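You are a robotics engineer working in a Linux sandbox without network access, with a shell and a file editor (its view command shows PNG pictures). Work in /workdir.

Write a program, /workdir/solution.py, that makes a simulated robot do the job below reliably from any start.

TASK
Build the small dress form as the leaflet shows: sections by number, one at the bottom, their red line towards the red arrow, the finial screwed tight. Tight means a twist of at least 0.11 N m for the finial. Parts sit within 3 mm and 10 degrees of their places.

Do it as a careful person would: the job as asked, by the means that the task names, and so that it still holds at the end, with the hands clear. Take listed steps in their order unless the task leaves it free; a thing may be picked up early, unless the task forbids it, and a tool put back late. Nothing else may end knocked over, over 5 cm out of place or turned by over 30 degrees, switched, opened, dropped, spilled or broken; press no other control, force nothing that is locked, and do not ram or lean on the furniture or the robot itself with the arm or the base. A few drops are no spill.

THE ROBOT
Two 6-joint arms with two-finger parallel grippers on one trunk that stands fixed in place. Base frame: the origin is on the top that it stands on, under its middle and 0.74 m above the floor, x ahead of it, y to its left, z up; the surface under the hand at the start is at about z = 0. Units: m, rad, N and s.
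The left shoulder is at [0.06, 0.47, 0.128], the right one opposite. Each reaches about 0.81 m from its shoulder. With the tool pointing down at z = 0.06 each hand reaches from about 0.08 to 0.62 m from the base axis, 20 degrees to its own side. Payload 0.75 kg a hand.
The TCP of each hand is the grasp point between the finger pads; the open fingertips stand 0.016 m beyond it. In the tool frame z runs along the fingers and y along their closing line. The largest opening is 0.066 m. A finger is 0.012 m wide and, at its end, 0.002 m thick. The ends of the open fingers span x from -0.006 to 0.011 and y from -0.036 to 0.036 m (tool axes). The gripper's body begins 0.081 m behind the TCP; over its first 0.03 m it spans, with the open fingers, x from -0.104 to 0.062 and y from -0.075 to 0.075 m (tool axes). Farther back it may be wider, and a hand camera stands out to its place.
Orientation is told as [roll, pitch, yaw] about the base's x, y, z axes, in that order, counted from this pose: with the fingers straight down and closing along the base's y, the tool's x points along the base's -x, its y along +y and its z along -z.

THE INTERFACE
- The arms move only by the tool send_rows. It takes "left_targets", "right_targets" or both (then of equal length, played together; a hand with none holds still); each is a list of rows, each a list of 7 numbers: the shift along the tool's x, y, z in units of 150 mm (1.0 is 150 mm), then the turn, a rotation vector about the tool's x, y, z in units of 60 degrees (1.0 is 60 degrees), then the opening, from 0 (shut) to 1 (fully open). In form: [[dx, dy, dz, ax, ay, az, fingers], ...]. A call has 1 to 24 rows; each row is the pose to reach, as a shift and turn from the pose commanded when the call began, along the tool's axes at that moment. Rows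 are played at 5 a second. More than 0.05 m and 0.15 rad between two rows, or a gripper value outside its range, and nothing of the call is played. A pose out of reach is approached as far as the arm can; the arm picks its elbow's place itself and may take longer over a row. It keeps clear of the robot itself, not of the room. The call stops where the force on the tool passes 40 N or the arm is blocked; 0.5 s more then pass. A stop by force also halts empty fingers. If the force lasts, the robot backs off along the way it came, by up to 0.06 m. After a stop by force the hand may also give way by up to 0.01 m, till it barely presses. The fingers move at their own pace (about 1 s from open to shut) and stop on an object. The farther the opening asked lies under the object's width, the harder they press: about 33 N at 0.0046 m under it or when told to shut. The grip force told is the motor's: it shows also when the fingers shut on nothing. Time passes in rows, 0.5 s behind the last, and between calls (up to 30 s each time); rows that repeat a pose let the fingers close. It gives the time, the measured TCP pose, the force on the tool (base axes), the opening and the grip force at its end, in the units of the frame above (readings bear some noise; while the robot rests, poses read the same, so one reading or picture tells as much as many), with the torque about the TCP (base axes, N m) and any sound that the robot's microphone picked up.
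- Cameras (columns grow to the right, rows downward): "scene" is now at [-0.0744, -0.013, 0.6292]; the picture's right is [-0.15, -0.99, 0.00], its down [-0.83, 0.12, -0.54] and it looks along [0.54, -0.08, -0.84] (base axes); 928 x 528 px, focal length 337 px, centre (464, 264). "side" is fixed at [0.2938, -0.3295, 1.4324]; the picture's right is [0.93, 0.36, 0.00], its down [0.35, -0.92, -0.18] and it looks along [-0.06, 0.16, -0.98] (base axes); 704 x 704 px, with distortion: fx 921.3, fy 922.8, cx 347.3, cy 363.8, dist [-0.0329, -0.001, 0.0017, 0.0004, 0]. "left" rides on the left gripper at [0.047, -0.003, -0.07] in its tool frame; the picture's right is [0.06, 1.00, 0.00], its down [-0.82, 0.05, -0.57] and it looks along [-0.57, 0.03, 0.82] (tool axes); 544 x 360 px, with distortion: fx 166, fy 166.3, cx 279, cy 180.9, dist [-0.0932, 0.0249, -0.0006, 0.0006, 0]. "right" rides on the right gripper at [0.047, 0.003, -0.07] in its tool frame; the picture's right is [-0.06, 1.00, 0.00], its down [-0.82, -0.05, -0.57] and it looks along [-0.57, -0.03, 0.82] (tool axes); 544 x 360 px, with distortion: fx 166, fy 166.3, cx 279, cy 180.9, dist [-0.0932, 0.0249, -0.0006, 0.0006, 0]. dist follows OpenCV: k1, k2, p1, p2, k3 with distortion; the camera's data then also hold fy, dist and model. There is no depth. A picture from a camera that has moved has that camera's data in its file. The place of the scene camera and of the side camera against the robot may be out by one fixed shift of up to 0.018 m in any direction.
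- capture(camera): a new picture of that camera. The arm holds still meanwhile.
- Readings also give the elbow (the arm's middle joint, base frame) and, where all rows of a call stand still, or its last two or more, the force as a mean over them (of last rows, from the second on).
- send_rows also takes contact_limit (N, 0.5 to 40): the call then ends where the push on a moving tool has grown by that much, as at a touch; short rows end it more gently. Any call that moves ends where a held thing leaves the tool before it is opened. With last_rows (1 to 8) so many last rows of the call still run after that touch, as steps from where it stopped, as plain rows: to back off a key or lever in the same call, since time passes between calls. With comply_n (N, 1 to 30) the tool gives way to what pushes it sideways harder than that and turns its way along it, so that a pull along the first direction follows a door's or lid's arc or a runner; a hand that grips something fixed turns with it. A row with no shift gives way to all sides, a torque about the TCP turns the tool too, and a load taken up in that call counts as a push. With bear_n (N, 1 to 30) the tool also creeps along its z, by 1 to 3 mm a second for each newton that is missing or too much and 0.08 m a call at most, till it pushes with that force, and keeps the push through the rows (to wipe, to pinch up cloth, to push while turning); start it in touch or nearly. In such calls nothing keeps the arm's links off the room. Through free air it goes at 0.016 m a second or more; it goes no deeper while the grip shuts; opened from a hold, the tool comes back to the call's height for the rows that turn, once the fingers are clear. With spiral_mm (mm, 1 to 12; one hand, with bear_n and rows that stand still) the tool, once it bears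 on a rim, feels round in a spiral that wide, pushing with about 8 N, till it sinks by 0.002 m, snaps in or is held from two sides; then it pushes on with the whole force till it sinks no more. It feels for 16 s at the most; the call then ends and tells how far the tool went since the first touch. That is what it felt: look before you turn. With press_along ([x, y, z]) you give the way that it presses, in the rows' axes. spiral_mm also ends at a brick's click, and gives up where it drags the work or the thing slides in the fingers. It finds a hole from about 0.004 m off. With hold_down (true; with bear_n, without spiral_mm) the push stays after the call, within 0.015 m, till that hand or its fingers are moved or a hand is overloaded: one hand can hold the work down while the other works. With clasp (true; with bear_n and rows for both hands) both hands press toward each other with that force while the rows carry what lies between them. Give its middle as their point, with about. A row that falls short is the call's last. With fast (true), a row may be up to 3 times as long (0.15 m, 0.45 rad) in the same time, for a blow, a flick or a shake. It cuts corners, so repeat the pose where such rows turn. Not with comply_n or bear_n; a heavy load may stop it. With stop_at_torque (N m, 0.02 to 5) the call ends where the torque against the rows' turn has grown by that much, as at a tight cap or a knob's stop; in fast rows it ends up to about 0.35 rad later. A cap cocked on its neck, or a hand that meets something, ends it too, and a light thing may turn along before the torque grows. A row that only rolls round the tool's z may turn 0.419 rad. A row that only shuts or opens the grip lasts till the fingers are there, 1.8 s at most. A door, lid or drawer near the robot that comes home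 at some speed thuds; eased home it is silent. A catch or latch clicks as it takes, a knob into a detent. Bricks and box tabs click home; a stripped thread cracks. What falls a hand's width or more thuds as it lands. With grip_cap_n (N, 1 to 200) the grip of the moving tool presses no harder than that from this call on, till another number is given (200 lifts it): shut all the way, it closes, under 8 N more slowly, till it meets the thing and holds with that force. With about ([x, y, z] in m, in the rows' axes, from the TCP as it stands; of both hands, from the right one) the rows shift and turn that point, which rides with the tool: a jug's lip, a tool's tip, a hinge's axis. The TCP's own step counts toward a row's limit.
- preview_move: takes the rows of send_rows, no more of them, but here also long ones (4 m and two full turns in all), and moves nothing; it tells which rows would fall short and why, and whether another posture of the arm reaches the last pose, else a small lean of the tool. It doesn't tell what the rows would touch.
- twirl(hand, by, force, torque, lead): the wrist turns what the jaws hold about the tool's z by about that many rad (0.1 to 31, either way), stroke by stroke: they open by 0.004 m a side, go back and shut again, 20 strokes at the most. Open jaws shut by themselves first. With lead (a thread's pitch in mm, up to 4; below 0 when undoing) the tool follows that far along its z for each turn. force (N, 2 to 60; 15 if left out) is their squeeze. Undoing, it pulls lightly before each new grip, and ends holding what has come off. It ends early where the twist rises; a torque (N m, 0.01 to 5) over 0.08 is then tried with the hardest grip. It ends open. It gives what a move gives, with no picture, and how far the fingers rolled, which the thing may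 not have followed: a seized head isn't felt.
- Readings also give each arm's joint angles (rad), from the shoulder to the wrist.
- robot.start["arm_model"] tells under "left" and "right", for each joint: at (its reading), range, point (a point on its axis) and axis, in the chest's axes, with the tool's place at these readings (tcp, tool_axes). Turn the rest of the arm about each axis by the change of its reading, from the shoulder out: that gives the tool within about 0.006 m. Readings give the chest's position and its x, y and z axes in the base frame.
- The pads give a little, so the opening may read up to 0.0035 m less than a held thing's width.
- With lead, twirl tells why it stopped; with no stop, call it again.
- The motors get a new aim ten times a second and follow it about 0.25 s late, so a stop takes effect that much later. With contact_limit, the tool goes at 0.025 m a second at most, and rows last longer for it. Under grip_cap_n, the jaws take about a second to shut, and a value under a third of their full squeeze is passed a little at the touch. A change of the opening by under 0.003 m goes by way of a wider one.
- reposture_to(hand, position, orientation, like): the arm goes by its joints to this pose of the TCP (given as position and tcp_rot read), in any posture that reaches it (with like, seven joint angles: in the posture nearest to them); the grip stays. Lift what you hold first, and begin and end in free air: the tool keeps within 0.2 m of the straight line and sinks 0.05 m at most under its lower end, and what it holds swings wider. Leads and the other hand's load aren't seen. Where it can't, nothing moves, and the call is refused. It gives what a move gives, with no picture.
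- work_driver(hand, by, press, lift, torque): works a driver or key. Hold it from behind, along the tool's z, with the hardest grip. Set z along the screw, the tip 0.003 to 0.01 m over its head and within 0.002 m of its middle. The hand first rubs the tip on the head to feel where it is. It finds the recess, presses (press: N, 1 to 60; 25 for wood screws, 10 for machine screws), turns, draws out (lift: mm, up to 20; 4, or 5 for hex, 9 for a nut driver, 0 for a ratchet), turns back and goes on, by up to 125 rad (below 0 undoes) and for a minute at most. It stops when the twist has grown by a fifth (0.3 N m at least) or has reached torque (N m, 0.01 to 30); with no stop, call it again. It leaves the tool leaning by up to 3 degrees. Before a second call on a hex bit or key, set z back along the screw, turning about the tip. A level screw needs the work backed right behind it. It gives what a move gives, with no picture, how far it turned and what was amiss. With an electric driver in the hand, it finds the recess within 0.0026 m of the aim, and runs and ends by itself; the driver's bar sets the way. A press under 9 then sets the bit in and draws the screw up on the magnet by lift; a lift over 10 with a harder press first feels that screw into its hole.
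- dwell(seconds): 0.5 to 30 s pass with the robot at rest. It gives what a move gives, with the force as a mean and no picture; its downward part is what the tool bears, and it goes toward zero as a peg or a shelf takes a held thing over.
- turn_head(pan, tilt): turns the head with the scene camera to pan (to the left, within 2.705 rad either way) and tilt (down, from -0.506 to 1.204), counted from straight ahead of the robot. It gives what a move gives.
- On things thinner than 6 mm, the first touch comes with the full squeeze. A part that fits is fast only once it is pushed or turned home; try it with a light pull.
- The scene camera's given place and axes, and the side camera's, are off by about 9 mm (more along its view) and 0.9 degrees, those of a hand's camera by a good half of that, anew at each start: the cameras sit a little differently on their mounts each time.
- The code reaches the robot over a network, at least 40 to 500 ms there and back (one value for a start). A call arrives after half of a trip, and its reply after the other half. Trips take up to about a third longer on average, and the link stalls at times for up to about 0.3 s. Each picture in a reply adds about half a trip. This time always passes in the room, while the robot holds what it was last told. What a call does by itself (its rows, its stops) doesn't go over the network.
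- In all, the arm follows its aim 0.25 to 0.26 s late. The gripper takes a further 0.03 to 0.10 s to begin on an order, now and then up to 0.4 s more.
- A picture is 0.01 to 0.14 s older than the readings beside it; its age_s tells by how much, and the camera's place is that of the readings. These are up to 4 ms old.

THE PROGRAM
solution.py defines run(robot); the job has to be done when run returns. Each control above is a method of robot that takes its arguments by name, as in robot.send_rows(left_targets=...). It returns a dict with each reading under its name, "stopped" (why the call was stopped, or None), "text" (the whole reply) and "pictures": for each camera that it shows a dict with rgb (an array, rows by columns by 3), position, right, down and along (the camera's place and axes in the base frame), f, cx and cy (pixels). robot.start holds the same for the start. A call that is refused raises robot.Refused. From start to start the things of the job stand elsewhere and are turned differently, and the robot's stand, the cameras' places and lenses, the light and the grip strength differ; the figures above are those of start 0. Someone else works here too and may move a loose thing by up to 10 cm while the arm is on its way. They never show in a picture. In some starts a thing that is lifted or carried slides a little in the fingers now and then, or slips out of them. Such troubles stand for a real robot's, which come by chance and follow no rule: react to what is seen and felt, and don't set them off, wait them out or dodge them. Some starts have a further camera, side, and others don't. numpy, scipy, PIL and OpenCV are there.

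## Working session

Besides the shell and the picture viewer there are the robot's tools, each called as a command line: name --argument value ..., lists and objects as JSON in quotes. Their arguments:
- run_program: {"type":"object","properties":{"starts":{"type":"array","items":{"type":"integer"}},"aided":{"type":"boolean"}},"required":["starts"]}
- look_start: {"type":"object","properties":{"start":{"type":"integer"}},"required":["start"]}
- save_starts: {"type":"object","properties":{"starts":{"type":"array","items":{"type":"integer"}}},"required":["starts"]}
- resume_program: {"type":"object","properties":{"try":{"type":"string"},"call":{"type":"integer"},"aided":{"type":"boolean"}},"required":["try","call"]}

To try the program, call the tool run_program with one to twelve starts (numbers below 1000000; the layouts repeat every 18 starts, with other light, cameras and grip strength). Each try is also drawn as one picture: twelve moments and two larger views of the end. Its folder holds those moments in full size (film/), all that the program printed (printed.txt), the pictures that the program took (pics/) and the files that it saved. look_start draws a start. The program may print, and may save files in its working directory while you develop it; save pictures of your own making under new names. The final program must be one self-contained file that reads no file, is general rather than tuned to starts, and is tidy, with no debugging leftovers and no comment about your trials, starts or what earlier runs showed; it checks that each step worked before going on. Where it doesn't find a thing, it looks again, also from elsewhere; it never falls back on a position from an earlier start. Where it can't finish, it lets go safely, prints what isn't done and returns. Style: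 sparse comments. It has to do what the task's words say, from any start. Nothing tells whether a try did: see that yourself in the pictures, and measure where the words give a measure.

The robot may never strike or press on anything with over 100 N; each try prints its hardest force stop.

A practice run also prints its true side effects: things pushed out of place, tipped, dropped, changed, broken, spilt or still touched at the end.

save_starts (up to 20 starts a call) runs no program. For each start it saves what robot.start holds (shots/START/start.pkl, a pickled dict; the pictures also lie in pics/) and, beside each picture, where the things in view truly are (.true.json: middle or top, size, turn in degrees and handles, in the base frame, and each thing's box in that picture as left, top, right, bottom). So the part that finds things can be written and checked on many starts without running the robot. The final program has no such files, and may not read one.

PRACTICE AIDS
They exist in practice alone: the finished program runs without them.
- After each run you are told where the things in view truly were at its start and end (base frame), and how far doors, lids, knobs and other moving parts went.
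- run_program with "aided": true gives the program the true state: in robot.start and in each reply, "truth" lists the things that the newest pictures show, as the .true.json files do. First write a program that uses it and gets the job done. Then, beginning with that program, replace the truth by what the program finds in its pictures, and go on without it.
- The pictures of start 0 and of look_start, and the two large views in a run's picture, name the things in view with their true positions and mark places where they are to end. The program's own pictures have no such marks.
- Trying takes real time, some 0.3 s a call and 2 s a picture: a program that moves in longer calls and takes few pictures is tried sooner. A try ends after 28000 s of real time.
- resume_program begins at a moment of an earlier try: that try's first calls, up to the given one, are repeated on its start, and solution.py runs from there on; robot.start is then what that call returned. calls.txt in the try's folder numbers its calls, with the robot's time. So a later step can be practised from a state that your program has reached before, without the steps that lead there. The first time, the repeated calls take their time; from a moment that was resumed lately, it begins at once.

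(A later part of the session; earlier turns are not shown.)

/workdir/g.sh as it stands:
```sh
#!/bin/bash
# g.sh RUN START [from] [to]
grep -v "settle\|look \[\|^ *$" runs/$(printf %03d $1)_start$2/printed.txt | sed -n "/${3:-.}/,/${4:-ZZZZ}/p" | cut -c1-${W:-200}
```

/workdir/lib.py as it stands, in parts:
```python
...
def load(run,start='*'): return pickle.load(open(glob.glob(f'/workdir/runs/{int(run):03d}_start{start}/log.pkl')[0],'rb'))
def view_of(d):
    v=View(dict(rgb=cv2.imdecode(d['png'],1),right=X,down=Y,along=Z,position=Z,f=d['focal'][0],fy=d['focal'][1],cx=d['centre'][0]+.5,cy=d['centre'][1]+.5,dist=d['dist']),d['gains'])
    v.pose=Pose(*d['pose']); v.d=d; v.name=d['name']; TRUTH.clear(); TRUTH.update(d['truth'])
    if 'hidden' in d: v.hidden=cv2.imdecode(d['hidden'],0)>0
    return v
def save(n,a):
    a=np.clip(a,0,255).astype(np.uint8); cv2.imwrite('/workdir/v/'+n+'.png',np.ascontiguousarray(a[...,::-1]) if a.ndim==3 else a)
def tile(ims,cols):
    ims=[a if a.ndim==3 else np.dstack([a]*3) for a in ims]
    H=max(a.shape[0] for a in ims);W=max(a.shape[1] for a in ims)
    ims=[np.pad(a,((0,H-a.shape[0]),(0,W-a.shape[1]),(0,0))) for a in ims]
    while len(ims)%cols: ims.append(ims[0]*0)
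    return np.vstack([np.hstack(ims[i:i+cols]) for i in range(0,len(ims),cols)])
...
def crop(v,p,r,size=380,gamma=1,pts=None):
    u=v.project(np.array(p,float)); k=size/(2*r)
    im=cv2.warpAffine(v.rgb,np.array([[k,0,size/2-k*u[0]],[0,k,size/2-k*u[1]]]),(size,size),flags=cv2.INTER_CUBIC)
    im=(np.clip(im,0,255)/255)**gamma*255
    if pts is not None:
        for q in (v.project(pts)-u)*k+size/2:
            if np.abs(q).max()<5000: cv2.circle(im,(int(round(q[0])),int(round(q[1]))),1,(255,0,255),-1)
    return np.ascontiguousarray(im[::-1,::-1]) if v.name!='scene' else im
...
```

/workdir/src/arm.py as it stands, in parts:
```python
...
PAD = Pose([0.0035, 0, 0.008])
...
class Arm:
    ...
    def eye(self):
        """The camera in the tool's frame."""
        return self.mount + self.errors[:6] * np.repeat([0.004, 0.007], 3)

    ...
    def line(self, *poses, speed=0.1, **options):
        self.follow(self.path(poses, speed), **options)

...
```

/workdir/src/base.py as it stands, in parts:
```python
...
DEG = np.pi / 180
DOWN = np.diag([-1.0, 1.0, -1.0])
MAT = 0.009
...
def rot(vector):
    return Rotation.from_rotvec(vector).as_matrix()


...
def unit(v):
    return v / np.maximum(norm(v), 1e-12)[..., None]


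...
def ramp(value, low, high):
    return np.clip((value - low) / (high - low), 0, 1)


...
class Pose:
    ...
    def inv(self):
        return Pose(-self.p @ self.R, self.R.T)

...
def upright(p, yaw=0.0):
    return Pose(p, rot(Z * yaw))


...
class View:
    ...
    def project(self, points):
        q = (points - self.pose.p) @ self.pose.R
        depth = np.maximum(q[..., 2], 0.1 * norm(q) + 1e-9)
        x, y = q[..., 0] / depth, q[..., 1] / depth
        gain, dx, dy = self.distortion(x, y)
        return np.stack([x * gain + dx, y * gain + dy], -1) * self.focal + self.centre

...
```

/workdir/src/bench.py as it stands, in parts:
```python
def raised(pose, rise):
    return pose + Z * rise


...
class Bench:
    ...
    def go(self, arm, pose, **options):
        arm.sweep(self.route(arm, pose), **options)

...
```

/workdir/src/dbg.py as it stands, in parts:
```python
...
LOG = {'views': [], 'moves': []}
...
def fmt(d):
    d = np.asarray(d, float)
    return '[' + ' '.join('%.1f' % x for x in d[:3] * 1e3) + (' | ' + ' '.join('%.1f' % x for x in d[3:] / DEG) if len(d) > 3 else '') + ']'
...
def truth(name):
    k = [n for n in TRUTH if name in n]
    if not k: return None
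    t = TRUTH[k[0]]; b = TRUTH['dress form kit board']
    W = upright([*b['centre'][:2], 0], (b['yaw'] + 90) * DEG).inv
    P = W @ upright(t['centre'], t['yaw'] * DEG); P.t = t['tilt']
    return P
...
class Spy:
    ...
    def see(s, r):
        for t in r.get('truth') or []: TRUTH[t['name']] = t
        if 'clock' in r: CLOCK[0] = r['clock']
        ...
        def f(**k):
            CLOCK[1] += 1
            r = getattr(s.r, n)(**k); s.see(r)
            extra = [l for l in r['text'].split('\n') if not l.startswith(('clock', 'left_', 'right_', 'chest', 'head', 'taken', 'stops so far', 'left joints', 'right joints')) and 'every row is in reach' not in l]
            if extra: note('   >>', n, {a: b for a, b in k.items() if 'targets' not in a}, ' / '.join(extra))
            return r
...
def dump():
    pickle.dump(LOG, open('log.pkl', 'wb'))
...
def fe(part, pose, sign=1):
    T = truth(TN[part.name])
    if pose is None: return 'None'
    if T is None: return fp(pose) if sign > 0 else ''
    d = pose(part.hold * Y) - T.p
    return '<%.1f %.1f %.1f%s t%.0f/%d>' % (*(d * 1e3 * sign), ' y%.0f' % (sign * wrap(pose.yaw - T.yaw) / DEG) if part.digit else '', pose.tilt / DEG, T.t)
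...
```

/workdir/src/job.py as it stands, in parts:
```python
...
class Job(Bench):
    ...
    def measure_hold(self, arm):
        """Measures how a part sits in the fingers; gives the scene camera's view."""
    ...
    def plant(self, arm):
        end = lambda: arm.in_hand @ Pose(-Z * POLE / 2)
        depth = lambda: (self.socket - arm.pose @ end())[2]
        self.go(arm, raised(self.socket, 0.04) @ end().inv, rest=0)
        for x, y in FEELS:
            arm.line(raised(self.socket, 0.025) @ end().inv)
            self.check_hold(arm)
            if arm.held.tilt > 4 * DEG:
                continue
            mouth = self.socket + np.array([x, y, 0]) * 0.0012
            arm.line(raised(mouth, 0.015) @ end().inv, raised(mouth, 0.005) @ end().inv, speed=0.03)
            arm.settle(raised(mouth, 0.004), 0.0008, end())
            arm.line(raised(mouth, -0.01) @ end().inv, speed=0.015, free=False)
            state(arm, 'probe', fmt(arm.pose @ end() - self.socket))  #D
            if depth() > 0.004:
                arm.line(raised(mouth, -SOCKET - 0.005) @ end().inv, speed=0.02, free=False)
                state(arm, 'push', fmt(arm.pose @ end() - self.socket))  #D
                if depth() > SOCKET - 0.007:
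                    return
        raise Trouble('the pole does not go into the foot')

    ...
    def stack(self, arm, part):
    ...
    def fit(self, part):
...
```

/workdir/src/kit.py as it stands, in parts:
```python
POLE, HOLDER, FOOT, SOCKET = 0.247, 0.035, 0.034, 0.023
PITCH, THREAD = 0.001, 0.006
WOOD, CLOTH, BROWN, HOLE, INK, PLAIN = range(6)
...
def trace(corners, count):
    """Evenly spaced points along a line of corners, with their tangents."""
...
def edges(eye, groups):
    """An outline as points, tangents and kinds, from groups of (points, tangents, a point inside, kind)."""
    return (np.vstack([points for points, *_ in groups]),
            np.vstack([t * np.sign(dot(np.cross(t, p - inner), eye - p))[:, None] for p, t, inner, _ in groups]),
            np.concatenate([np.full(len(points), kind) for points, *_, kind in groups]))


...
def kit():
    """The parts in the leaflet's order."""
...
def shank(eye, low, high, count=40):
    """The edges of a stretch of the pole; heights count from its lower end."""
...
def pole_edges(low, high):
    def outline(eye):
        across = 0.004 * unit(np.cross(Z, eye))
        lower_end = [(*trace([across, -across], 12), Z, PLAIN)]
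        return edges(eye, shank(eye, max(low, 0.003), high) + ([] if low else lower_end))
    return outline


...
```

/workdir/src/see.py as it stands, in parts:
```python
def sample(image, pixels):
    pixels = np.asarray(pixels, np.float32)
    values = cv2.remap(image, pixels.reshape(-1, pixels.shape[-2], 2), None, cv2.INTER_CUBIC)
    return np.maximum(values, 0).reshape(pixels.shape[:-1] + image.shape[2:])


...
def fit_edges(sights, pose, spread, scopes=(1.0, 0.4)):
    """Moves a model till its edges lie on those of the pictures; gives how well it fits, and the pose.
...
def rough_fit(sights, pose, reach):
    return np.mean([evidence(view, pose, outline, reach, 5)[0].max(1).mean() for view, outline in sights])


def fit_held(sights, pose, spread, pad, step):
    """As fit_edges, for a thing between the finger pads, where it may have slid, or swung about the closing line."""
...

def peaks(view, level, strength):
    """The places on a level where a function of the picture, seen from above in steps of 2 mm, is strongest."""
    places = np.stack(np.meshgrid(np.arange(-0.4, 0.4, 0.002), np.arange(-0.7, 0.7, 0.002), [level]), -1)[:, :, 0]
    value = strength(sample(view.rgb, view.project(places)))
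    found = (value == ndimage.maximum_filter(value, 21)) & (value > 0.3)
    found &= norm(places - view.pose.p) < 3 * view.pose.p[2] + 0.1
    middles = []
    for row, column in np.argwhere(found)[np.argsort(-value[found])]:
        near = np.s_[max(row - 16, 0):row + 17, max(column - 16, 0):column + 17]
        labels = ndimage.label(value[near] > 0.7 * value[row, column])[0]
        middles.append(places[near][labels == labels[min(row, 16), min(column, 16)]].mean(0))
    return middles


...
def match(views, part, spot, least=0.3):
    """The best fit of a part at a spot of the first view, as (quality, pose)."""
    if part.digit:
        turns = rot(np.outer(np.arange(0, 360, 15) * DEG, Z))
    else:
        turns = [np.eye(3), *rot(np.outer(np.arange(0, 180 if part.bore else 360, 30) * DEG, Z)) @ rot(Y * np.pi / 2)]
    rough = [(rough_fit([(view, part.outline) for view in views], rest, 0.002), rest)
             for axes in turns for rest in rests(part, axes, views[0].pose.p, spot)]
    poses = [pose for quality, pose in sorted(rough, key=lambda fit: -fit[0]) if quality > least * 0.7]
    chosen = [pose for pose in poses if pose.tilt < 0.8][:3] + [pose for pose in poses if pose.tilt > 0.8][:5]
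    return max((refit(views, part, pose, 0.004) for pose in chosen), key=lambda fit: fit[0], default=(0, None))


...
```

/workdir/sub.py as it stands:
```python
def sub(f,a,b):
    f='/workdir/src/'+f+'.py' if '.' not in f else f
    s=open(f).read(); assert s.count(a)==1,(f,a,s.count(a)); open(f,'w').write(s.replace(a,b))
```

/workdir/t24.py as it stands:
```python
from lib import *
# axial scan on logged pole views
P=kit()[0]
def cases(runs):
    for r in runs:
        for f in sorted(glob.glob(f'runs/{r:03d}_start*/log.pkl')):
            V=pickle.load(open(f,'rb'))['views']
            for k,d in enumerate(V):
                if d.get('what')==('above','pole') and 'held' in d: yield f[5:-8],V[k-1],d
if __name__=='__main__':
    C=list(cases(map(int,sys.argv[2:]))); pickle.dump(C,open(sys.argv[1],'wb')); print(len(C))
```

```bash
cd /workdir && ./g.sh 41 203 "plan pole" "BACK"; ./g.sh 39 203 "plan pole" "PLACED"; grep -h "in hand" runs/0{30,31,34,37,39}_start*/printed.txt | grep "gap 9\.\|gap 8\." | awk '{print $6,$7,$8,$9,$11,$12,$15,$16,$17,$18}' | sort -k4 -n | (head -5; echo; tail -3)
```

```text
  33    89s v16 plan pole [71.4 160.9 132.5] yaw 0.0 tilt 0.0 left lean 54 pick None
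  38   100s v17 gripped 9.2 [-0.5 -0.4 -0.3] <-1.2 0.4 -0.5 t0/1>
  46   108s v21 in hand 0.59 [-0.8 -15.0 -10.0 | 14.2 -0.4 -0.0] err <-0.2 -4.5 15.1 t14/14> gap 9.2
  49   118s v23 in hand 0.61 [0.3 0.1 -5.8 | 0.1 0.2 -0.0] err <0.3 -0.3 10.3 t0/0> gap 9.2
  55   141s v23 left probe [1.0 -6.3 9.5 | -2.4 -0.5 -0.1] at [-49.7 3.6 129.5] lag [2.8 -3.8 25.1 | -2.9 -1.0 0.1] F [-2.   4.4 20.4] T [-0.06 -0.01 -0.08] gap 9.2
  58   143s v25 in hand 0.60 [-0.7 -0.1 -4.0 | -0.2 -0.6 -0.0] err <0.3 -0.8 5.7 t1/1> gap 9.2
  61   158s v25 left probe [0.7 -0.5 -10.9 | 0.0 -0.0 -0.2] at [-49.3 6.4 113.6] lag [1.8 -1.2 5.2 | -0.5 -0.5 -0.1] F [ 0.3 -1.2  4. ] T [ 0.26 -0.09  0.07] gap 9.2
  62   161s v25 left push [1.9 -4.2 -18.1 | -1.5 -0.0 -0.0] at [-48.1 4.8 106.1] lag [3.1 -3.1 15.6 | -1.9 -0.6 0.1] F [-0.8  3.1 10.3] T [ 0.34 -0.09  0.07] gap 9.2
  76   185s v29 BACK [1.1 -4.6 20.5 | -2.8 -0.3 0.1] (true [-47.0 -10.0 166.0] yaw -89 tilt 3)
  33    99s v16 plan pole [70.7 160.7 132.5] yaw 0.0 tilt 0.0 left lean 54 pick None
  38   111s v17 gripped 9.2 [1.0 -1.0 -0.6] <0.5 2.3 -0.5 t0/1>
  43   116s v19 in hand 0.65 [0.7 -3.0 -1.5 | 1.4 0.4 -0.0] err <1.8 -0.7 -1.6 t1/1> gap 9.2
  47   138s v19 left probe [0.4 -0.2 -12.1 | 0.3 0.0 0.0] at [-50.0 4.2 98.2] lag [1.3 -2.4 4.3 | -0.2 -0.5 0.0] F [-0.1 -0.5  2.1] T [ 0.06 -0.09  0.1 ] gap 9.2
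  48   140s v19 left push [0.8 -1.0 -25.4 | -0.1 0.4 0.1] at [-49.2 3.9 85.0] lag [2.2 -2.9 8.9 | -0.7 -0.2 0.1] F [-1.8  2.9  7.8] T [ 0.29 -0.07  0.08] gap 9.2
  54   151s v21 PLACED pole 0.58 [1.0 -0.3 -0.0 | 0.2 0.5 0.0] true <0.2 0.3 -0.5 t0/0> pole (true [-50.0 0.0 143.0] yaw -90 tilt 0)
0.61 [-0.1 -0.6 -2.9 0.1 -0.0 <0.2 -0.5 -2.6 t1/1>
0.62 [0.4 -0.3 -2.9 -0.0 -0.0 <1.8 -0.6 -3.0 t1/1>
0.65 [0.3 0.1 -2.9 -0.1 0.1 <0.4 -0.0 -1.9 t1/1>
0.62 [0.4 -0.9 -2.8 0.3 0.4 <1.4 -0.4 -1.4 t0/1>
0.59 [-0.2 -0.7 -2.7 -0.0 -0.3 <1.1 -0.2 -3.0 t1/1>
```

```bash
cd /workdir && python3 t24.py pole2.pkl 41 && cat > t27.py <<'E'
from lib import *
P=kit()[0]; out=[]
for n,a,b in sum([pickle.load(open(f'pole{k}.pkl','rb')) for k in (1,2,0)],[])[int(sys.argv[1])::2]:
    o,s=view_of(a),view_of(b); H=Pose(*b['held']); end=Pose(-Z*POLE/2)
    t0=time.time()
    q,seen=fit_held([(o,pole_edges(0,.045)),(s,pole_edges(.003,.045)),(s,pole_edges(.08,POLE))],H@end,[0.002, 0.004, 0.004, 0.02, 0.02, 0],Pose(*a['tcp'])@PAD,2)
    out.append((n,a,b,(seen.p,seen.R))); print(n,'%.2f'%q,fe(P,H),fe(P,seen@end.inv),'%.0fs'%(time.time()-t0),flush=True)
pickle.dump(out,open(f'polefit{sys.argv[1]}.pkl','wb'))
E
export OMP_NUM_THREADS=1; python3 t27.py 0 >o1 & python3 t27.py 1 > o2; wait; head -21 o1; head -21 o2
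```

```text
10
start104high 0.55 <-0.0 2.4 -0.0 t1/2> <-0.2 0.4 -2.5 t2/2> 8s
start104low 0.57 <1.7 0.9 7.2 t2/2> <1.1 1.0 -0.3 t2/2> 8s
start104low 0.58 <1.2 0.2 17.4 t2/3> <1.0 0.2 -0.5 t3/3> 8s
start123high 0.57 <1.6 -2.6 7.2 t1/1> <1.6 -0.5 -3.0 t1/1> 8s
start123high 0.59 <0.6 -0.7 12.7 t1/0> <0.9 -0.4 -2.4 t1/0> 8s
start125high 0.62 <0.7 0.8 -0.2 t1/1> <-0.0 0.2 -2.3 t1/1> 8s
start125low 0.59 <1.2 -1.1 3.8 t2/4> <0.7 0.0 -2.6 t4/4> 8s
start13high 0.60 <1.6 0.3 3.7 t1/0> <1.4 -0.3 -2.5 t0/0> 8s
start13high 0.55 <1.0 -2.4 40.3 t1/2> <0.7 0.8 26.8 t2/2> 8s
start152high 0.57 <0.5 -1.2 0.4 t0/0> <1.6 0.2 -2.5 t0/0> 8s
start152low 0.55 <1.3 -1.1 11.2 t0/1> <0.8 -0.1 6.4 t1/1> 8s
start152low 0.57 <1.0 -1.5 18.6 t0/1> <1.9 0.3 -1.1 t0/1> 8s
start152low 0.54 <0.8 -1.4 30.2 t0/1> <0.4 0.0 14.9 t1/1> 8s
start156high 0.63 <1.8 -4.5 7.7 t1/3> <0.9 0.1 -3.2 t2/3> 8s
start8high 0.64 <0.9 -1.0 -0.2 t1/1> <0.8 0.9 -1.7 t1/1> 8s
start8low 0.65 <1.3 -1.6 3.0 t0/1> <1.2 0.9 -0.3 t1/1> 8s
041_start123 0.56 <1.3 -0.3 -0.0 t0/0> <1.5 0.0 -1.4 t1/0> 8s
041_start13 0.62 <1.3 -0.3 0.6 t0/1> <0.9 -0.6 -0.6 t0/1> 8s
041_start156 0.62 <1.0 -1.0 -0.0 t0/0> <0.5 -0.3 -0.9 t0/0> 8s
041_start203 0.61 <-0.0 -0.4 16.1 t0/0> <0.3 -0.3 10.3 t0/0> 8s
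041_start8 0.66 <0.9 -1.0 0.5 t0/0> <0.9 0.4 0.3 t0/0> 9s
start104high 0.54 <1.0 0.3 6.9 t1/1> <0.7 0.2 -2.6 t1/1> 8s
start104high 0.55 <1.2 0.6 16.8 t1/2> <1.1 0.5 -3.1 t2/2> 8s
start123high 0.56 <0.5 -0.1 0.2 t1/1> <0.2 0.5 -2.3 t1/1> 8s
start123low 0.57 <1.8 -2.0 7.6 t1/2> <1.7 -0.2 -1.6 t2/2> 8s
start123low 0.59 <0.9 0.3 12.4 t1/2> <1.4 0.1 -1.6 t2/2> 8s
start125high 0.59 <1.2 -0.4 3.4 t1/2> <0.7 0.1 -2.2 t2/2> 8s
start13high 0.58 <1.2 0.2 -0.4 t1/2> <1.5 0.2 -3.3 t1/2> 8s
start13low 0.62 <1.1 0.6 3.5 t1/1> <0.6 -0.2 -1.3 t1/1> 8s
start13low 0.57 <0.6 -2.1 41.3 t1/3> <1.1 1.1 29.9 t3/3> 8s
start152high 0.57 <1.8 -1.1 10.7 t1/1> <2.2 0.3 -3.1 t1/1> 8s
start152high 0.57 <1.3 -1.1 18.2 t1/0> <1.1 0.3 -2.2 t0/0> 8s
start152high 0.55 <1.5 -1.4 29.5 t1/0> <1.2 0.1 9.8 t0/0> 8s
start156high 0.61 <0.8 -0.5 -0.4 t1/1> <0.4 0.2 -3.4 t1/1> 8s
start156low 0.66 <2.4 -3.9 8.6 t0/3> <1.6 0.4 -2.8 t3/3> 8s
start8high 0.63 <1.2 -2.0 2.8 t0/0> <1.4 0.7 -2.0 t0/0> 8s
041_start104 0.57 <0.8 3.5 0.2 t0/1> <0.6 -0.1 -1.1 t1/1> 9s
041_start125 0.61 <0.8 -0.1 0.8 t0/1> <1.5 0.4 -0.6 t1/1> 9s
041_start152 0.58 <0.6 -0.7 0.5 t0/0> <0.8 0.9 -0.5 t0/0> 8s
041_start203 0.59 <0.6 10.5 25.1 t0/14> <-0.2 -4.5 15.1 t14/14> 8s
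041_start203 0.60 <0.9 -0.7 9.7 t2/1> <0.3 -0.8 5.7 t1/1> 8s
030_start104 0.56 <0.8 -0.6 0.7 t1/1> <0.9 0.2 -1.2 t1/1> 9s
```

```bash
cd /workdir && cat > t28.py <<'E'
from lib import *
P=kit()[0]; C=pickle.load(open('polefit0.pkl','rb'))+pickle.load(open('polefit1.pkl','rb'))
S=np.arange(-0.02,0.0601,0.002)
def st(a,b,n): return lambda eye: edges(eye, shank(eye,a,b,n))
def endo(eye):
    across = 0.004 * unit(np.cross(Z, eye)); near=0.005*unit(eye*[1,1,0])
    return edges(eye,[(*trace([near+across, near-across], 12), Z, PLAIN)])
def tipo(eye):
    across = 0.0025 * unit(np.cross(Z, eye)); far=-0.003*unit(eye*[1,1,0])+Z*POLE
    return edges(eye,[(*trace([far+across, far-across], 12), 0*Z, PLAIN)])
R=[]
for n,a,b,seen in C:
    o,s=view_of(a),view_of(b); seen=Pose(*seen); true=(seen(Z*POLE/2)-truth('pole').p)@seen.R[:,2]
    T=seen@Pose(-Z*true)
    F=[(o,st(0,POLE,120)),(s,st(0,POLE,120)),(o,endo),(s,endo),(s,tipo),(s,st(.225,POLE,12))]
    R.append((n,(Pose(*b['held']).p-truth('pole').p)[2],np.array([[rough_fit([f],T@Pose(-Z*d),0.001) for d in np.arange(-0.05,0.0501,0.002)] for f in F])))
pickle.dump(R,open('scan.pkl','wb'))
E
OMP_NUM_THREADS=1 python3 t28.py; cat > t29.py <<'E'
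import pickle,numpy as np
R=pickle.load(open('scan.pkl','rb')); D=np.arange(-50,51,2)
for w in [(1,0,0,0,0,0),(0,1,0,0,0,0),(1,1,0,0,0,0),(0,0,1,0,0,0),(0,0,0,1,0,0),(0,0,0,0,1,0),(0,0,0,0,0,1),(0,0,1,1,1,1),(1,1,.1,.1,.1,0),(1,2,.1,.1,.1,0),(0,1,.05,.05,.05,0),(0,1,.1,.1,.1,0),(0,1,.1,0,0,0),(0,1,.1,.1,0,0),(0,1,0,.1,0,0),(0,1,0,.1,.1,0),(1,1,.1,.1,0,0),(1,1,.05,.05,0,0)]:
    e=[];m=[]
    for n,s,F in R:
        c=np.array(w)@F/sum(w); e.append(D[c.argmax()]); near=np.abs(D)<=6; m.append(c[near].max()-c[~near].max())
    e=np.array(e);m=np.array(m); print(w,'bad',(np.abs(e)>6).sum(),'range',e.min(),e.max(),'med',np.median(e),'margin min %.3f med %.3f'%(m.min(),np.median(m)),R[m.argmin()][0],'%.0f'%(R[m.argmin()][1]*1e3))
E
python3 t29.py
```

```text
(1, 0, 0, 0, 0, 0) bad 99 range -6 50 med 46.0 margin min -0.072 med -0.027 031_start101 0
(0, 1, 0, 0, 0, 0) bad 1 range -8 2 med -2.0 margin min -0.002 med 0.011 041_start203 25
(1, 1, 0, 0, 0, 0) bad 22 range -6 46 med 0.0 margin min -0.023 med 0.004 041_start104 0
(0, 0, 1, 0, 0, 0) bad 37 range -44 30 med -2.0 margin min -0.141 med 0.024 030_start123 0
(0, 0, 0, 1, 0, 0) bad 96 range -50 50 med 28.0 margin min -0.331 med -0.106 041_start203 10
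(0, 0, 0, 0, 1, 0) bad 25 range -50 20 med 2.0 margin min -0.062 med 0.031 041_start203 25
(0, 0, 0, 0, 0, 1) bad 20 range -2 42 med 0.0 margin min -0.109 med 0.032 start104high -0
(0, 0, 1, 1, 1, 1) bad 42 range -6 26 med 2.0 margin min -0.181 med 0.022 030_start125 1
(1, 1, 0.1, 0.1, 0.1, 0) bad 39 range -6 26 med 1.0 margin min -0.027 med 0.007 041_start123 -0
(1, 2, 0.1, 0.1, 0.1, 0) bad 14 range -6 24 med 0.0 margin min -0.011 med 0.017 034_start113 1
(0, 1, 0.05, 0.05, 0.05, 0) bad 6 range -6 18 med 0.0 margin min -0.006 med 0.029 030_start125 1
(0, 1, 0.1, 0.1, 0.1, 0) bad 15 range -6 24 med 0.0 margin min -0.033 med 0.025 030_start125 1
(0, 1, 0.1, 0, 0, 0) bad 3 range -10 16 med -2.0 margin min -0.004 med 0.033 041_start104 0
(0, 1, 0.1, 0.1, 0, 0) bad 2 range -6 24 med -2.0 margin min -0.011 med 0.032 041_start104 0
(0, 1, 0, 0.1, 0, 0) bad 2 range -4 8 med -2.0 margin min -0.003 med 0.017 041_start123 -0
(0, 1, 0, 0.1, 0.1, 0) bad 2 range -6 20 med 0.0 margin min -0.002 med 0.024 041_start125 1
(1, 1, 0.1, 0.1, 0, 0) bad 28 range -6 32 med -2.0 margin min -0.021 med 0.007 041_start104 0
(1, 1, 0.05, 0.05, 0, 0) bad 21 range -6 32 med -2.0 margin min -0.018 med 0.007 041_start104 0
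```

```bash
cd /workdir && W=330 ./g.sh 37 133 | grep -B3 -A8 "left the tool" | head -40; python3 - <<'E'
from lib import *
for r,s in (37,133),(22,6):
    L=load(r,s); import re
    c=[int(l.split()[0]) for l in open(f'runs/{r:03d}_start{s}/printed.txt') if 'left the tool' in l and '>>' in l][0]
    for m in L['moves']:
        if c-2<=m['call']<=c+3: print(m['call'],m['name'],fmt(m['read'][0]),'gap %.1f'%(m['gap']*1e3),m['force'])
E
grep -h "left the tool" runs/0{24,38}*/printed.txt | cut -c1-400
```

```text
 270   548s v67 plan section 6 [-24.7 308.2 20.0] yaw 118.5 tilt 0.1 left lean 0 pick [-60.0 150.0 20.0] yaw -89.8 tilt 0.0
 272   552s v68 inspect section 6 0.65 0.62 <-0.0 0.2 0.1 y1 t0/0> own <-0.1 0.2 0.3 y1 t0/0>
 275   558s v68 gripped 56.7 [-0.6 -0.1 0.2] <1.1 0.3 0.1 y1 t0/0>
 276   560s v68    >> send_rows {} stopped in row 5 (left hand): the held thing left the tool; the commanded pose is now the measured one
Trying again: the left arm stopped short (stopped in row 5 (left hand): the held thing left the tool; the commanded pose is now the measured one).
 276   560s v68 TROUBLE (true [-22.0 311.0 20.0] yaw 118 tilt 0)
 283   574s v70 PLACED section 5 0.57 [0.2 -0.2 -0.6 | 0.0 0.0 0.2] true <-0.3 -0.2 -0.0 y-0 t0/0> pole (true [-51.0 0.0 143.0] yaw -91 tilt 0)
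 283   574s v70 survey section 6 0.69 <-0.2 0.4 -0.0 y1 t0/0>
 283   574s v70 strays 4 [-130.0 -420.0] []
 283   574s v70 CHECKPOINT section 6
 284   574s v70 plan section 6 [-25.7 309.4 20.0] yaw 119.1 tilt 0.2 left lean 0 pick [-60.0 150.0 20.0] yaw -89.8 tilt 0.0
 286   578s v71 inspect section 6 0.66 0.62 <-0.3 0.2 0.2 y1 t0/0> own <-0.2 0.2 0.5 y1 t0/0>
 289   584s v71 gripped 57.0 [0.4 0.5 -0.4] <0.3 1.0 0.2 y1 t0/0>
274 left [-27.4 294.2 31.3] gap 66.0 [ 1.4 -0.7  4.1]
275 left [-27.6 294.4 30.8] gap 56.7 [-1.9  2.3  3.3]
276 left [-29.4 294.2 80.2] gap 0.0 [-0.6  0.9  0. ]
277 left [-29.3 294.2 80.2] gap 66.0 [-1.4  1.  -0.1]
278 left [-30.8 294.2 128.3] gap 66.0 [ 0.2 -1.4 -5.9]
279 left [-5.8 511.5 220.1] gap 66.0 [ 1.1 -0.1 -4.8]
312 right [-67.2 -210.6 32.0] gap 45.7 [0.  0.5 4. ]
313 right [-67.4 -212.9 79.2] gap 45.7 [-0.5  0.2 -6.3]
314 right [-61.4 -182.6 73.1] gap 0.0 [1.9 4.7 1.4]
315 right [-61.5 -182.7 73.1] gap 66.1 [0.9 2.9 1. ]
316 right [-61.8 -185.3 121.4] gap 66.1 [ 0.9  0.  -5.2]
317 right [24.0 -579.9 218.5] gap 66.1 [6.5 0.  3.5]
Trying again: the right arm stopped short (stopped in row 5 (right hand): the held thing left the tool; the commanded pose is now the measured one).
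Trying again: the right arm stopped short (stopped in row 1 (right hand): the held thing left the tool; the commanded pose is now the measured one).
Trying again: the right arm stopped short (stopped in row 5 (right hand): the held thing left the tool; the commanded pose is now the measured one).
Trying again: the right arm stopped short (stopped in row 8 (right hand): the held thing left the tool; the commanded pose is now the measured one).
```

```bash
cd /workdir && cat > t30.py <<'E'
from lib import *
P=kit()[0]; C=pickle.load(open('polefit0.pkl','rb'))+pickle.load(open('polefit1.pkl','rb'))
def st(a,b,n): return lambda eye: edges(eye, shank(eye,a,b,n))
O=[pole_edges(.003,POLE),pole_edges(.006,POLE),st(.003,POLE,120),st(.006,POLE,120)]
R=[]
for n,a,b,seen in C:
    s=view_of(b); seen=Pose(*seen); true=(seen(Z*POLE/2)-truth('pole').p)@seen.R[:,2]
    d=[max(np.arange(0,.06,.002),key=lambda d:rough_fit([(s,o)],seen@Pose(-Z*d),.001)) for o in O]
    R.append([true*1e3,*(true-np.array(d))*1e3])
R=np.array(R); print(R[R[:,0]>2]); print(R[R[:,0]<=2].min(0),R[R[:,0]<=2].max(0))
E
OMP_NUM_THREADS=1 python3 t30.py
```

```text
[[26.84  2.84  2.84  0.84  0.84]
 [ 6.36 -1.64  4.36  0.36  0.36]
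 [14.88  0.88  0.88  0.88  2.88]
 [10.35  2.35  2.35  0.35  0.35]
 [29.93  1.93 -6.07 -0.07 -2.07]
 [ 9.79 -0.21 -2.21 -0.21 -0.21]
 [15.79  7.79  7.79 11.79  7.79]
 [ 5.7   1.7  -0.3   1.7   1.7 ]]
[-3.4  -7.4  -8.54 -6.53 -8.24] [ 0.3  -0.24  0.21  0.3   0.3 ]
```

```bash
cd /workdir && python3 - <<'E'
from sub import sub
sub('kit',"def pole_edges(low, high):","def pole_edges(low, high, count=40):")
sub('kit',"shank(eye, max(low, 0.003), high) +","shank(eye, max(low, 0.003), high, count) +")
sub('kit',"def shank(eye, low, high, count=40):","def shank(eye, low, high, count):")
sub('see',"def peaks(view",'''def fit_held_pole(own, scene, pose, pad):
    """As fit_held, for the pole, which may have slid a long way down."""
    sights = [(own, pole_edges(0, 0.045)), (scene, pole_edges(0.003, 0.045)), (scene, pole_edges(0.08, POLE))]
    quality, end = fit_held(sights, pose @ Pose(-Z * POLE / 2), [0.002, 0.004, 0.004, 0.02, 0.02, 0], pad, 2)
    whole = [(scene, pole_edges(0.003, POLE, 120))]
    slide = max(np.arange(0, 0.06, 0.002), key=lambda down: rough_fit(whole, end @ Pose(-Z * down), 0.001))
    return quality, end @ Pose(Z * (POLE / 2 - slide * (slide > 0.005)))


def peaks(view''')
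sub('job',"""            end, ends = Pose(-Z * POLE / 2), [(own, pole_edges(0, 0.045)), (scene, pole_edges(0.003, 0.045))]
            quality, seen = fit_held([*ends, (scene, pole_edges(0.08, POLE))], arm.held @ end,
                                     [0.002, 0.004, 0.004, 0.02, 0.02, 0], arm.pose @ PAD, 2)
            seen = seen @ end.inv
""","""            quality, seen = fit_held_pole(own, scene, arm.held, arm.pose @ PAD)
""")
sub('job',"arm.line(raised(arm.pose, 0.05), speed=0.06, rest=0)","arm.line(raised(arm.pose, 0.05 + HOLDER * (part is self.pole)), speed=0.06, rest=0)")
sub('job',"""        self.go(arm, raised(self.socket, 0.04) @ end().inv, rest=0)
""","""        self.go(arm, raised(self.socket, 0.075) @ end().inv)
        self.measure_hold(arm)
""")
E
cat > t31.py <<'E'
from lib import *
C=[]
for r,s in [(41,203),(41,152),(41,123),(41,8),(41,13),(41,125),(29,152),(29,4)]:
    V=load(r,s)['views']; sc=[d for d in V if d['name']=='scene' and d['truth']['square pole']['tilt']>60 and abs(d['pose'][1][1,2])<.1]
    if sc: C.append((f'{r}_{s}',sc[-1]))
pickle.dump(C,open('lying.pkl','wb'))
ims=[]
for n,d in C:
    v=view_of(d); T=truth('pole'); print(n,fmt(T.p),T.t); ims.append(crop(v,T.p,100,440))
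save('x',tile(ims,4))
E
python3 t31.py
```

```text
41_203 [-38.0 -147.0 20.0] 93
41_152 [-73.0 -146.0 19.0] 93
41_123 [-111.0 -68.0 14.0] 90
41_8 [-117.0 -176.0 14.0] 90
41_125 [-181.0 -77.0 15.0] 95
29_152 [53.0 241.0 14.0] 90
29_4 [71.0 111.0 19.0] 93
```

View /workdir/v/x.png

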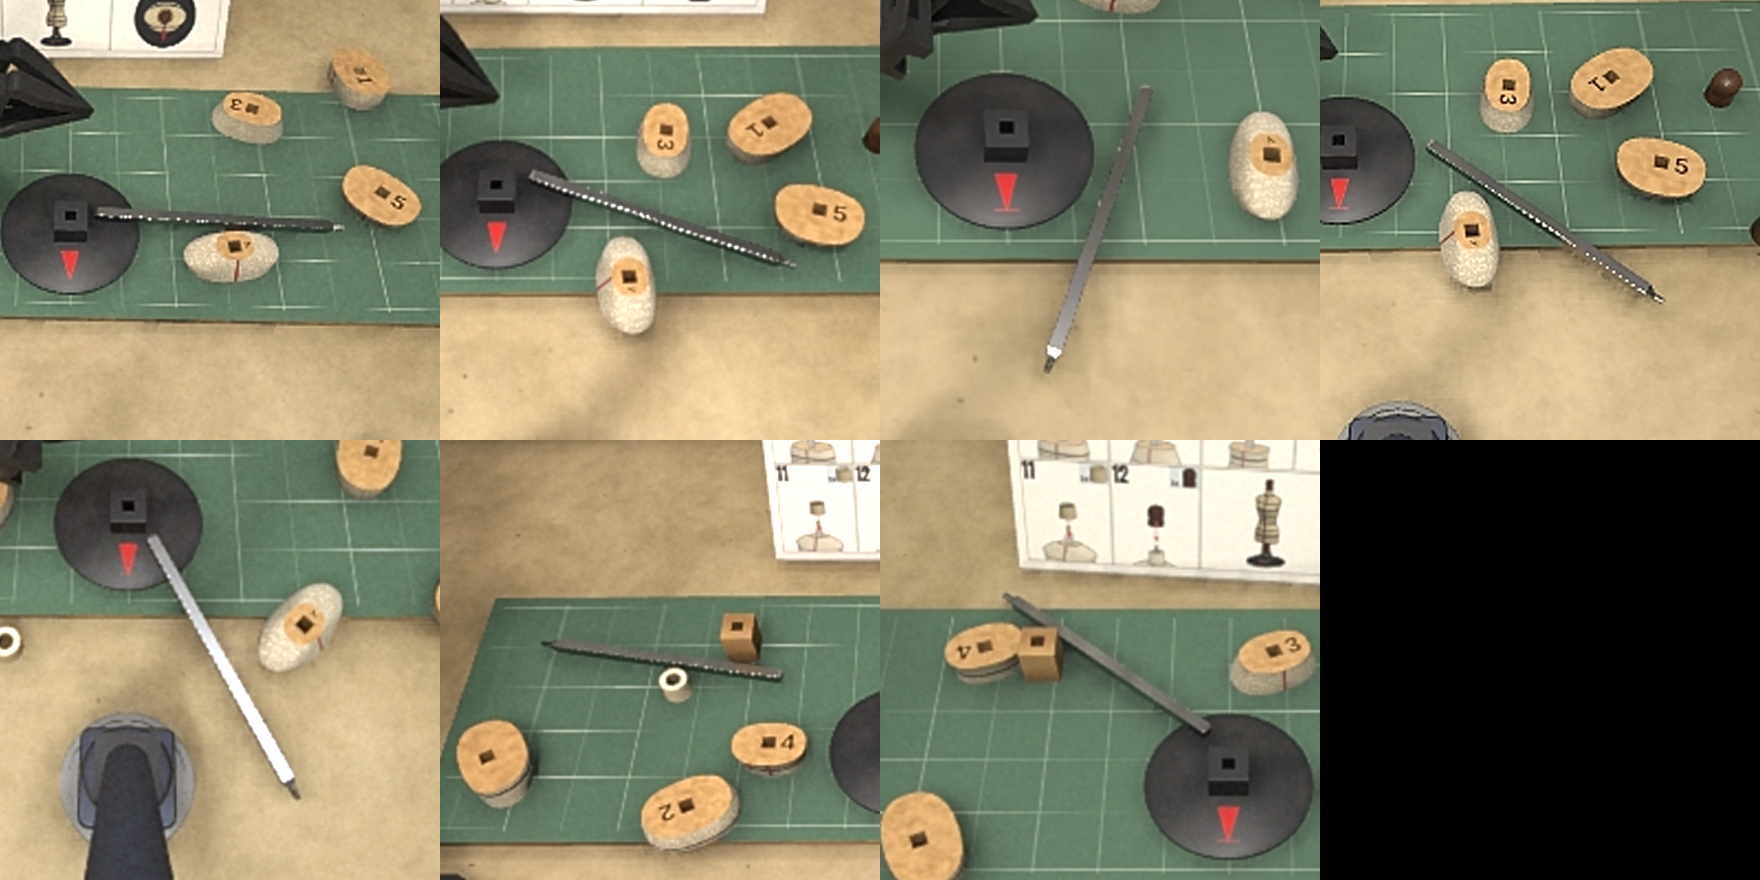

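```bash
cd /workdir && python3 - <<'E'
from sub import sub
sub('see',"def find_leaflet(",'''def match_pole(views, pose):
    """The best fit of the pole lying either way round near a pose, as (quality, pose)."""
    sights = [(view, pole_edges(0, POLE, 120)) for view in views]
    quality, end = max((fit_edges(sights, pose @ Pose(R=turn) @ Pose(Z * (slide - POLE / 2)), [0.003] * 3 + [0.02] * 3)
                        for turn in (np.eye(3), DOWN) for slide in (-0.012, -0.006, 0, 0.006, 0.012)),
                       key=lambda fit: rough_fit(sights, fit[1], 0.001))
    return quality, end @ Pose(Z * POLE / 2)


def find_lying_pole(view):
    def bar(colours):
        grey = ramp(np.ptp(np.log(colours + 8), axis=-1), 0.2, 0.1)
        x, y = np.mgrid[-62:63, -62:63]
        strength = 0
        for angle in np.arange(0, 180, 3) * DEG:
            along, across = np.abs(rot(Z * angle)[:2, :2] @ np.stack([x, y], 1)).swapaxes(0, 1)
            kernel = ((across < 2) * 1.0 - (np.abs(across - 7) < 2)) * (along < 60) / 480
            strength = np.maximum(strength, cv2.filter2D(grey, -1, kernel))
        return strength

    fits = []
    for spot in peaks(view, MAT + 0.007, bar)[:3]:
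        poses = [upright(spot, yaw * DEG) @ Pose(R=rot(Y * np.pi / 2)) for yaw in range(180)]
        fits.append(match_pole([view], max(poses, key=lambda pose: rough_fit(
            [(view, pole_edges(0, POLE))], pose @ Pose(-Z * POLE / 2), 0.003))))
    quality, pose = max(fits, key=lambda fit: fit[0], default=(0, None))
    LOG['q'] = [f[0] for f in fits]  #D
    return pose if quality > 0.45 else None


def find_leaflet(''')
E
cat > t32.py <<'E'
from lib import *
ims=[]
for n,d in pickle.load(open('lying.pkl','rb')):
    v=view_of(d); T=truth('pole'); t0=time.time(); p=find_lying_pole(v); print(n,np.array(LOG['q']),fe(kit()[0],p),'%.1fs'%(time.time()-t0))
    e=p and p@Pose(-Z*POLE/2)
    ims.append(crop(v,T.p,100,440,pts=p and e(pole_edges(0,POLE,30)(e.inv(v.pose.p))[0])))
save('x',tile(ims,4))
for d in [d for d in load(0,0)['views'] if d['name']=='scene'][::2]:
    find_lying_pole(view_of(d)); print(np.array(LOG['q']),end='')
E
OMP_NUM_THREADS=1 python3 t32.py
```

```text
41_203 [0.55 0.52 0.4 ] <1.3 -29.4 -5.0 t89/93> 2.7s
41_152 [0.45 0.35 0.36] <-13.9 -38.9 -3.5 t89/93> 3.0s
41_123 [0.5  0.33 0.37] <-0.4 0.3 0.5 t90/90> 3.2s
41_8 [0.61 0.41 0.34] <3.1 1.7 -0.1 t90/90> 3.1s
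41_125 [0.65 0.38 0.38] <-20.9 -10.8 1.3 t90/95> 3.1s
29_152 [0.61 0.52 0.35] <0.2 0.8 1.4 t90/90> 3.2s
29_4 [0.38 0.3 ] None 2.2s
[][0.53][][][0.15 0.38 0.07][][][][0.34][0.53][0.61 0.48][][0.32][][0.56 0.59][][0.38][][][0.5][0.54][0.41][0.55 0.34][0.29 0.3 ][0.38 0.32][0.42 0.42][][][][0.52 0.5 ][0.38 0.47][0.33 0.34 0.34][0.39 0.32][0.34][0.54][][0.35 0.36][0.31][0.5  0.38 0.48][0.45 0.47][0.38][0.36][0.15 0.15 0.27][][][0.32 0.36][0.3][][0.46 0.44]
```

View /workdir/v/x.png

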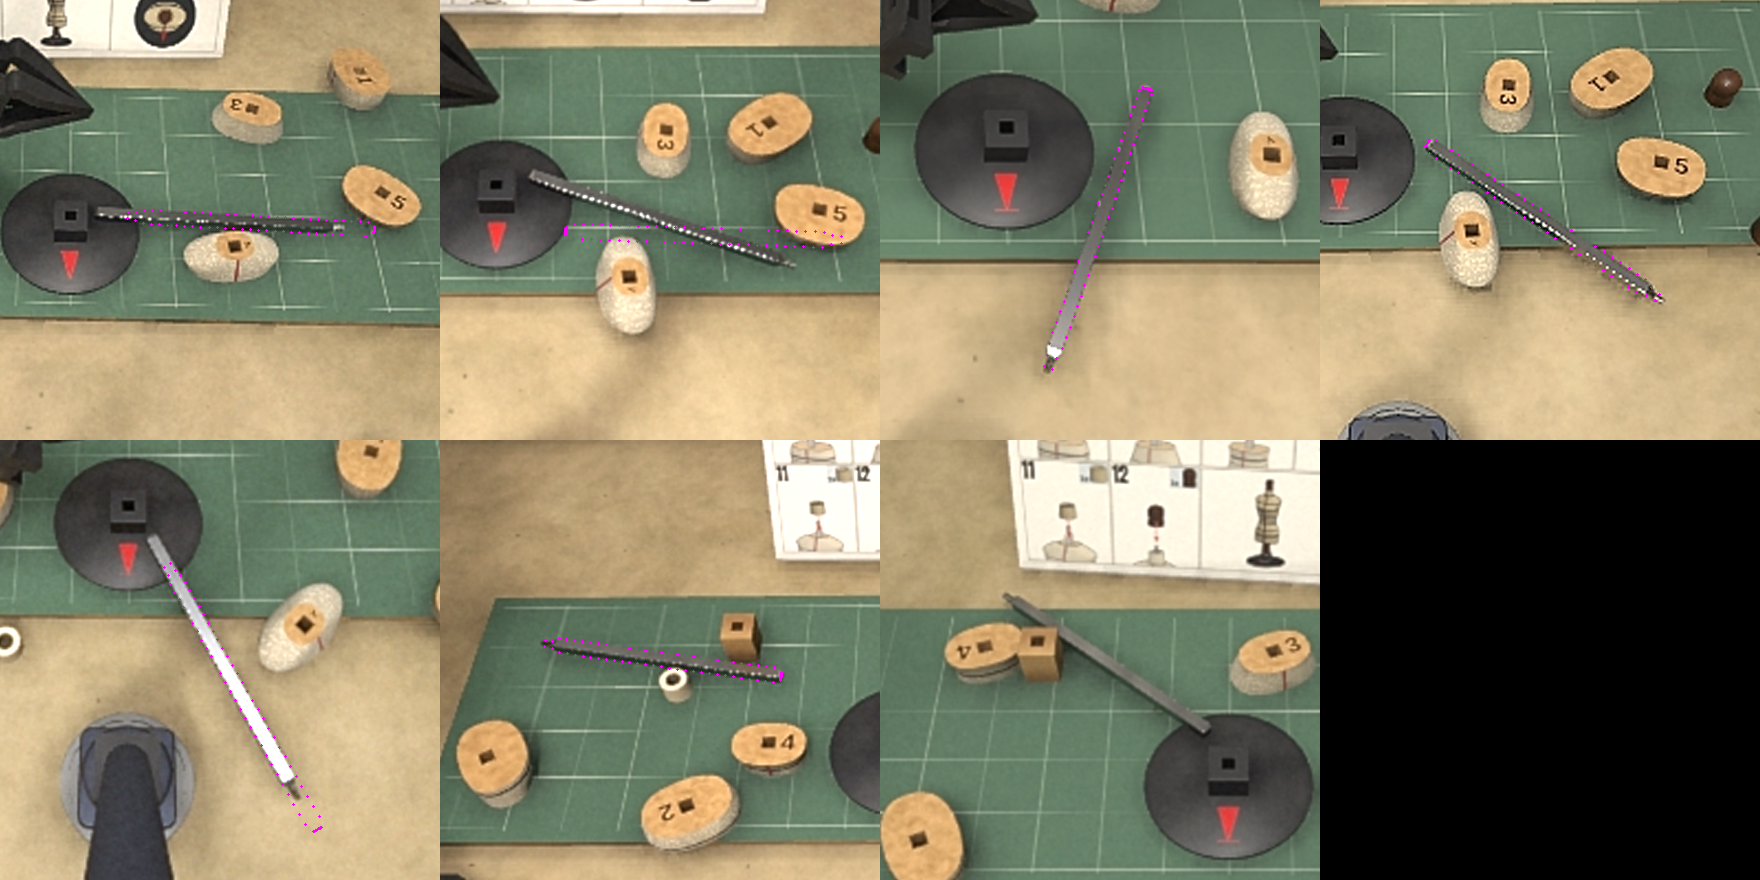

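```bash
cd /workdir && python3 - <<'E'
from sub import sub
s=open('src/see.py').read()
a=s.index('def match_pole'); b=s.index('def find_leaflet(')
s=s[:a]+'''def match_pole(views, pose):
    """The best fit of the pole, lying either way round along the line of a pose, as (quality, pose)."""
    sights, spread = [(view, pole_edges(0, POLE, 200)) for view in views], [0.003] * 3 + [0.02] * 3
    middle = fit_edges(sights, pose @ POLE_END, spread)[1] @ POLE_END.inv
    fits = [fit_edges(sights, max((middle @ Pose(Z * slide, turn) @ POLE_END for slide in np.linspace(-0.05, 0.05, 51)),
                                  key=lambda end: rough_fit(sights, end, 0.001)), spread) for turn in (np.eye(3), DOWN)]
    LOG['q'] += [f[0] for f in fits]  #D
    quality, end = max(fits, key=lambda fit: fit[0])
    return quality, end @ POLE_END.inv


def find_lying_pole(view):
    """The pose of the best long, thin, grey thing in a picture, or None."""
    places = level_grid(MAT + 0.007)
    grey = np.uint8(np.ptp(np.log(sample(view.rgb, view.project(places)) + 8), axis=-1) < 0.15)
    thin, wide = [cv2.morphologyEx(grey, cv2.MORPH_OPEN, np.ones((size, size), np.uint8)) for size in (3, 11)]
    labels, count = ndimage.label(thin > cv2.dilate(wide, np.ones((7, 7), np.uint8)))
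    fits = []
    LOG['q'] = []  #D
    for k in range(1, count + 1):
        middle, size, angle = cv2.minAreaRect(np.float32(places[labels == k, :2]))
        if 0.1 < max(size) < 0.27 and 0.007 < min(size) < 0.022:
            lying = upright([*middle, MAT + 0.007], (angle + 90 * (size[0] < size[1])) * DEG) @ Pose(R=LYING)
            fits.append(match_pole([view], lying))
    quality, pose = max(fits, key=lambda fit: fit[0], default=(0, None))
    return pose if quality > 0.4 else None


'''+s[b:]
open('src/see.py','w').write(s)
sub('see','''def peaks(view, level, strength):
    """The places on a level where a function of the picture, seen from above in steps of 2 mm, is strongest."""
    places = np.stack(np.meshgrid(np.arange(-0.4, 0.4, 0.002), np.arange(-0.7, 0.7, 0.002), [level]), -1)[:, :, 0]
''','''def level_grid(level):
    return np.stack(np.meshgrid(np.arange(-0.4, 0.4, 0.002), np.arange(-0.7, 0.7, 0.002), [level]), -1)[:, :, 0]


def peaks(view, level, strength):
    """The places on a level where a function of the picture, seen from above in steps of 2 mm, is strongest."""
    places = level_grid(level)
''')
sub('see',"fit_held(sights, pose @ Pose(-Z * POLE / 2),","fit_held(sights, pose @ POLE_END,")
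sub('see',"@ rot(Y * np.pi / 2)]","@ LYING]")
sub('kit',"PITCH, THREAD =","POLE_END, LYING = Pose(-Z * POLE / 2), rot(Y * np.pi / 2)\nPITCH, THREAD =")
sub('job',"arm.in_hand @ Pose(-Z * POLE / 2)","arm.in_hand @ POLE_END")
E
OMP_NUM_THREADS=1 python3 t32.py
```

```text
41_203 [0.61 0.63] <3.3 -1.7 -6.3 t90/93> 0.5s
41_152 [0.58 0.59 0.32 0.32] <2.3 1.8 -2.6 t89/93> 1.1s
41_123 [0.5  0.48] <0.7 -0.2 -1.7 t90/90> 0.5s
41_8 [0.58 0.61] <2.8 1.6 -0.0 t90/90> 0.5s
41_125 [] None 0.1s
29_152 [0.4  0.39 0.61 0.59] <1.4 1.6 -0.1 t90/90> 1.2s
29_4 [0.55 0.52] <4.4 0.6 -4.4 t90/93> 0.5s
[][0.29 0.3 ][][0.33 0.32][0.07 0.07][][][][][][][][0.32 0.32][][][0.5  0.49][][][][][][][0.56 0.55][][][][][][][][][][][0.36 0.35][][][][][][0.36 0.36][][][][][][0.52 0.52][][0.37 0.37][]
```

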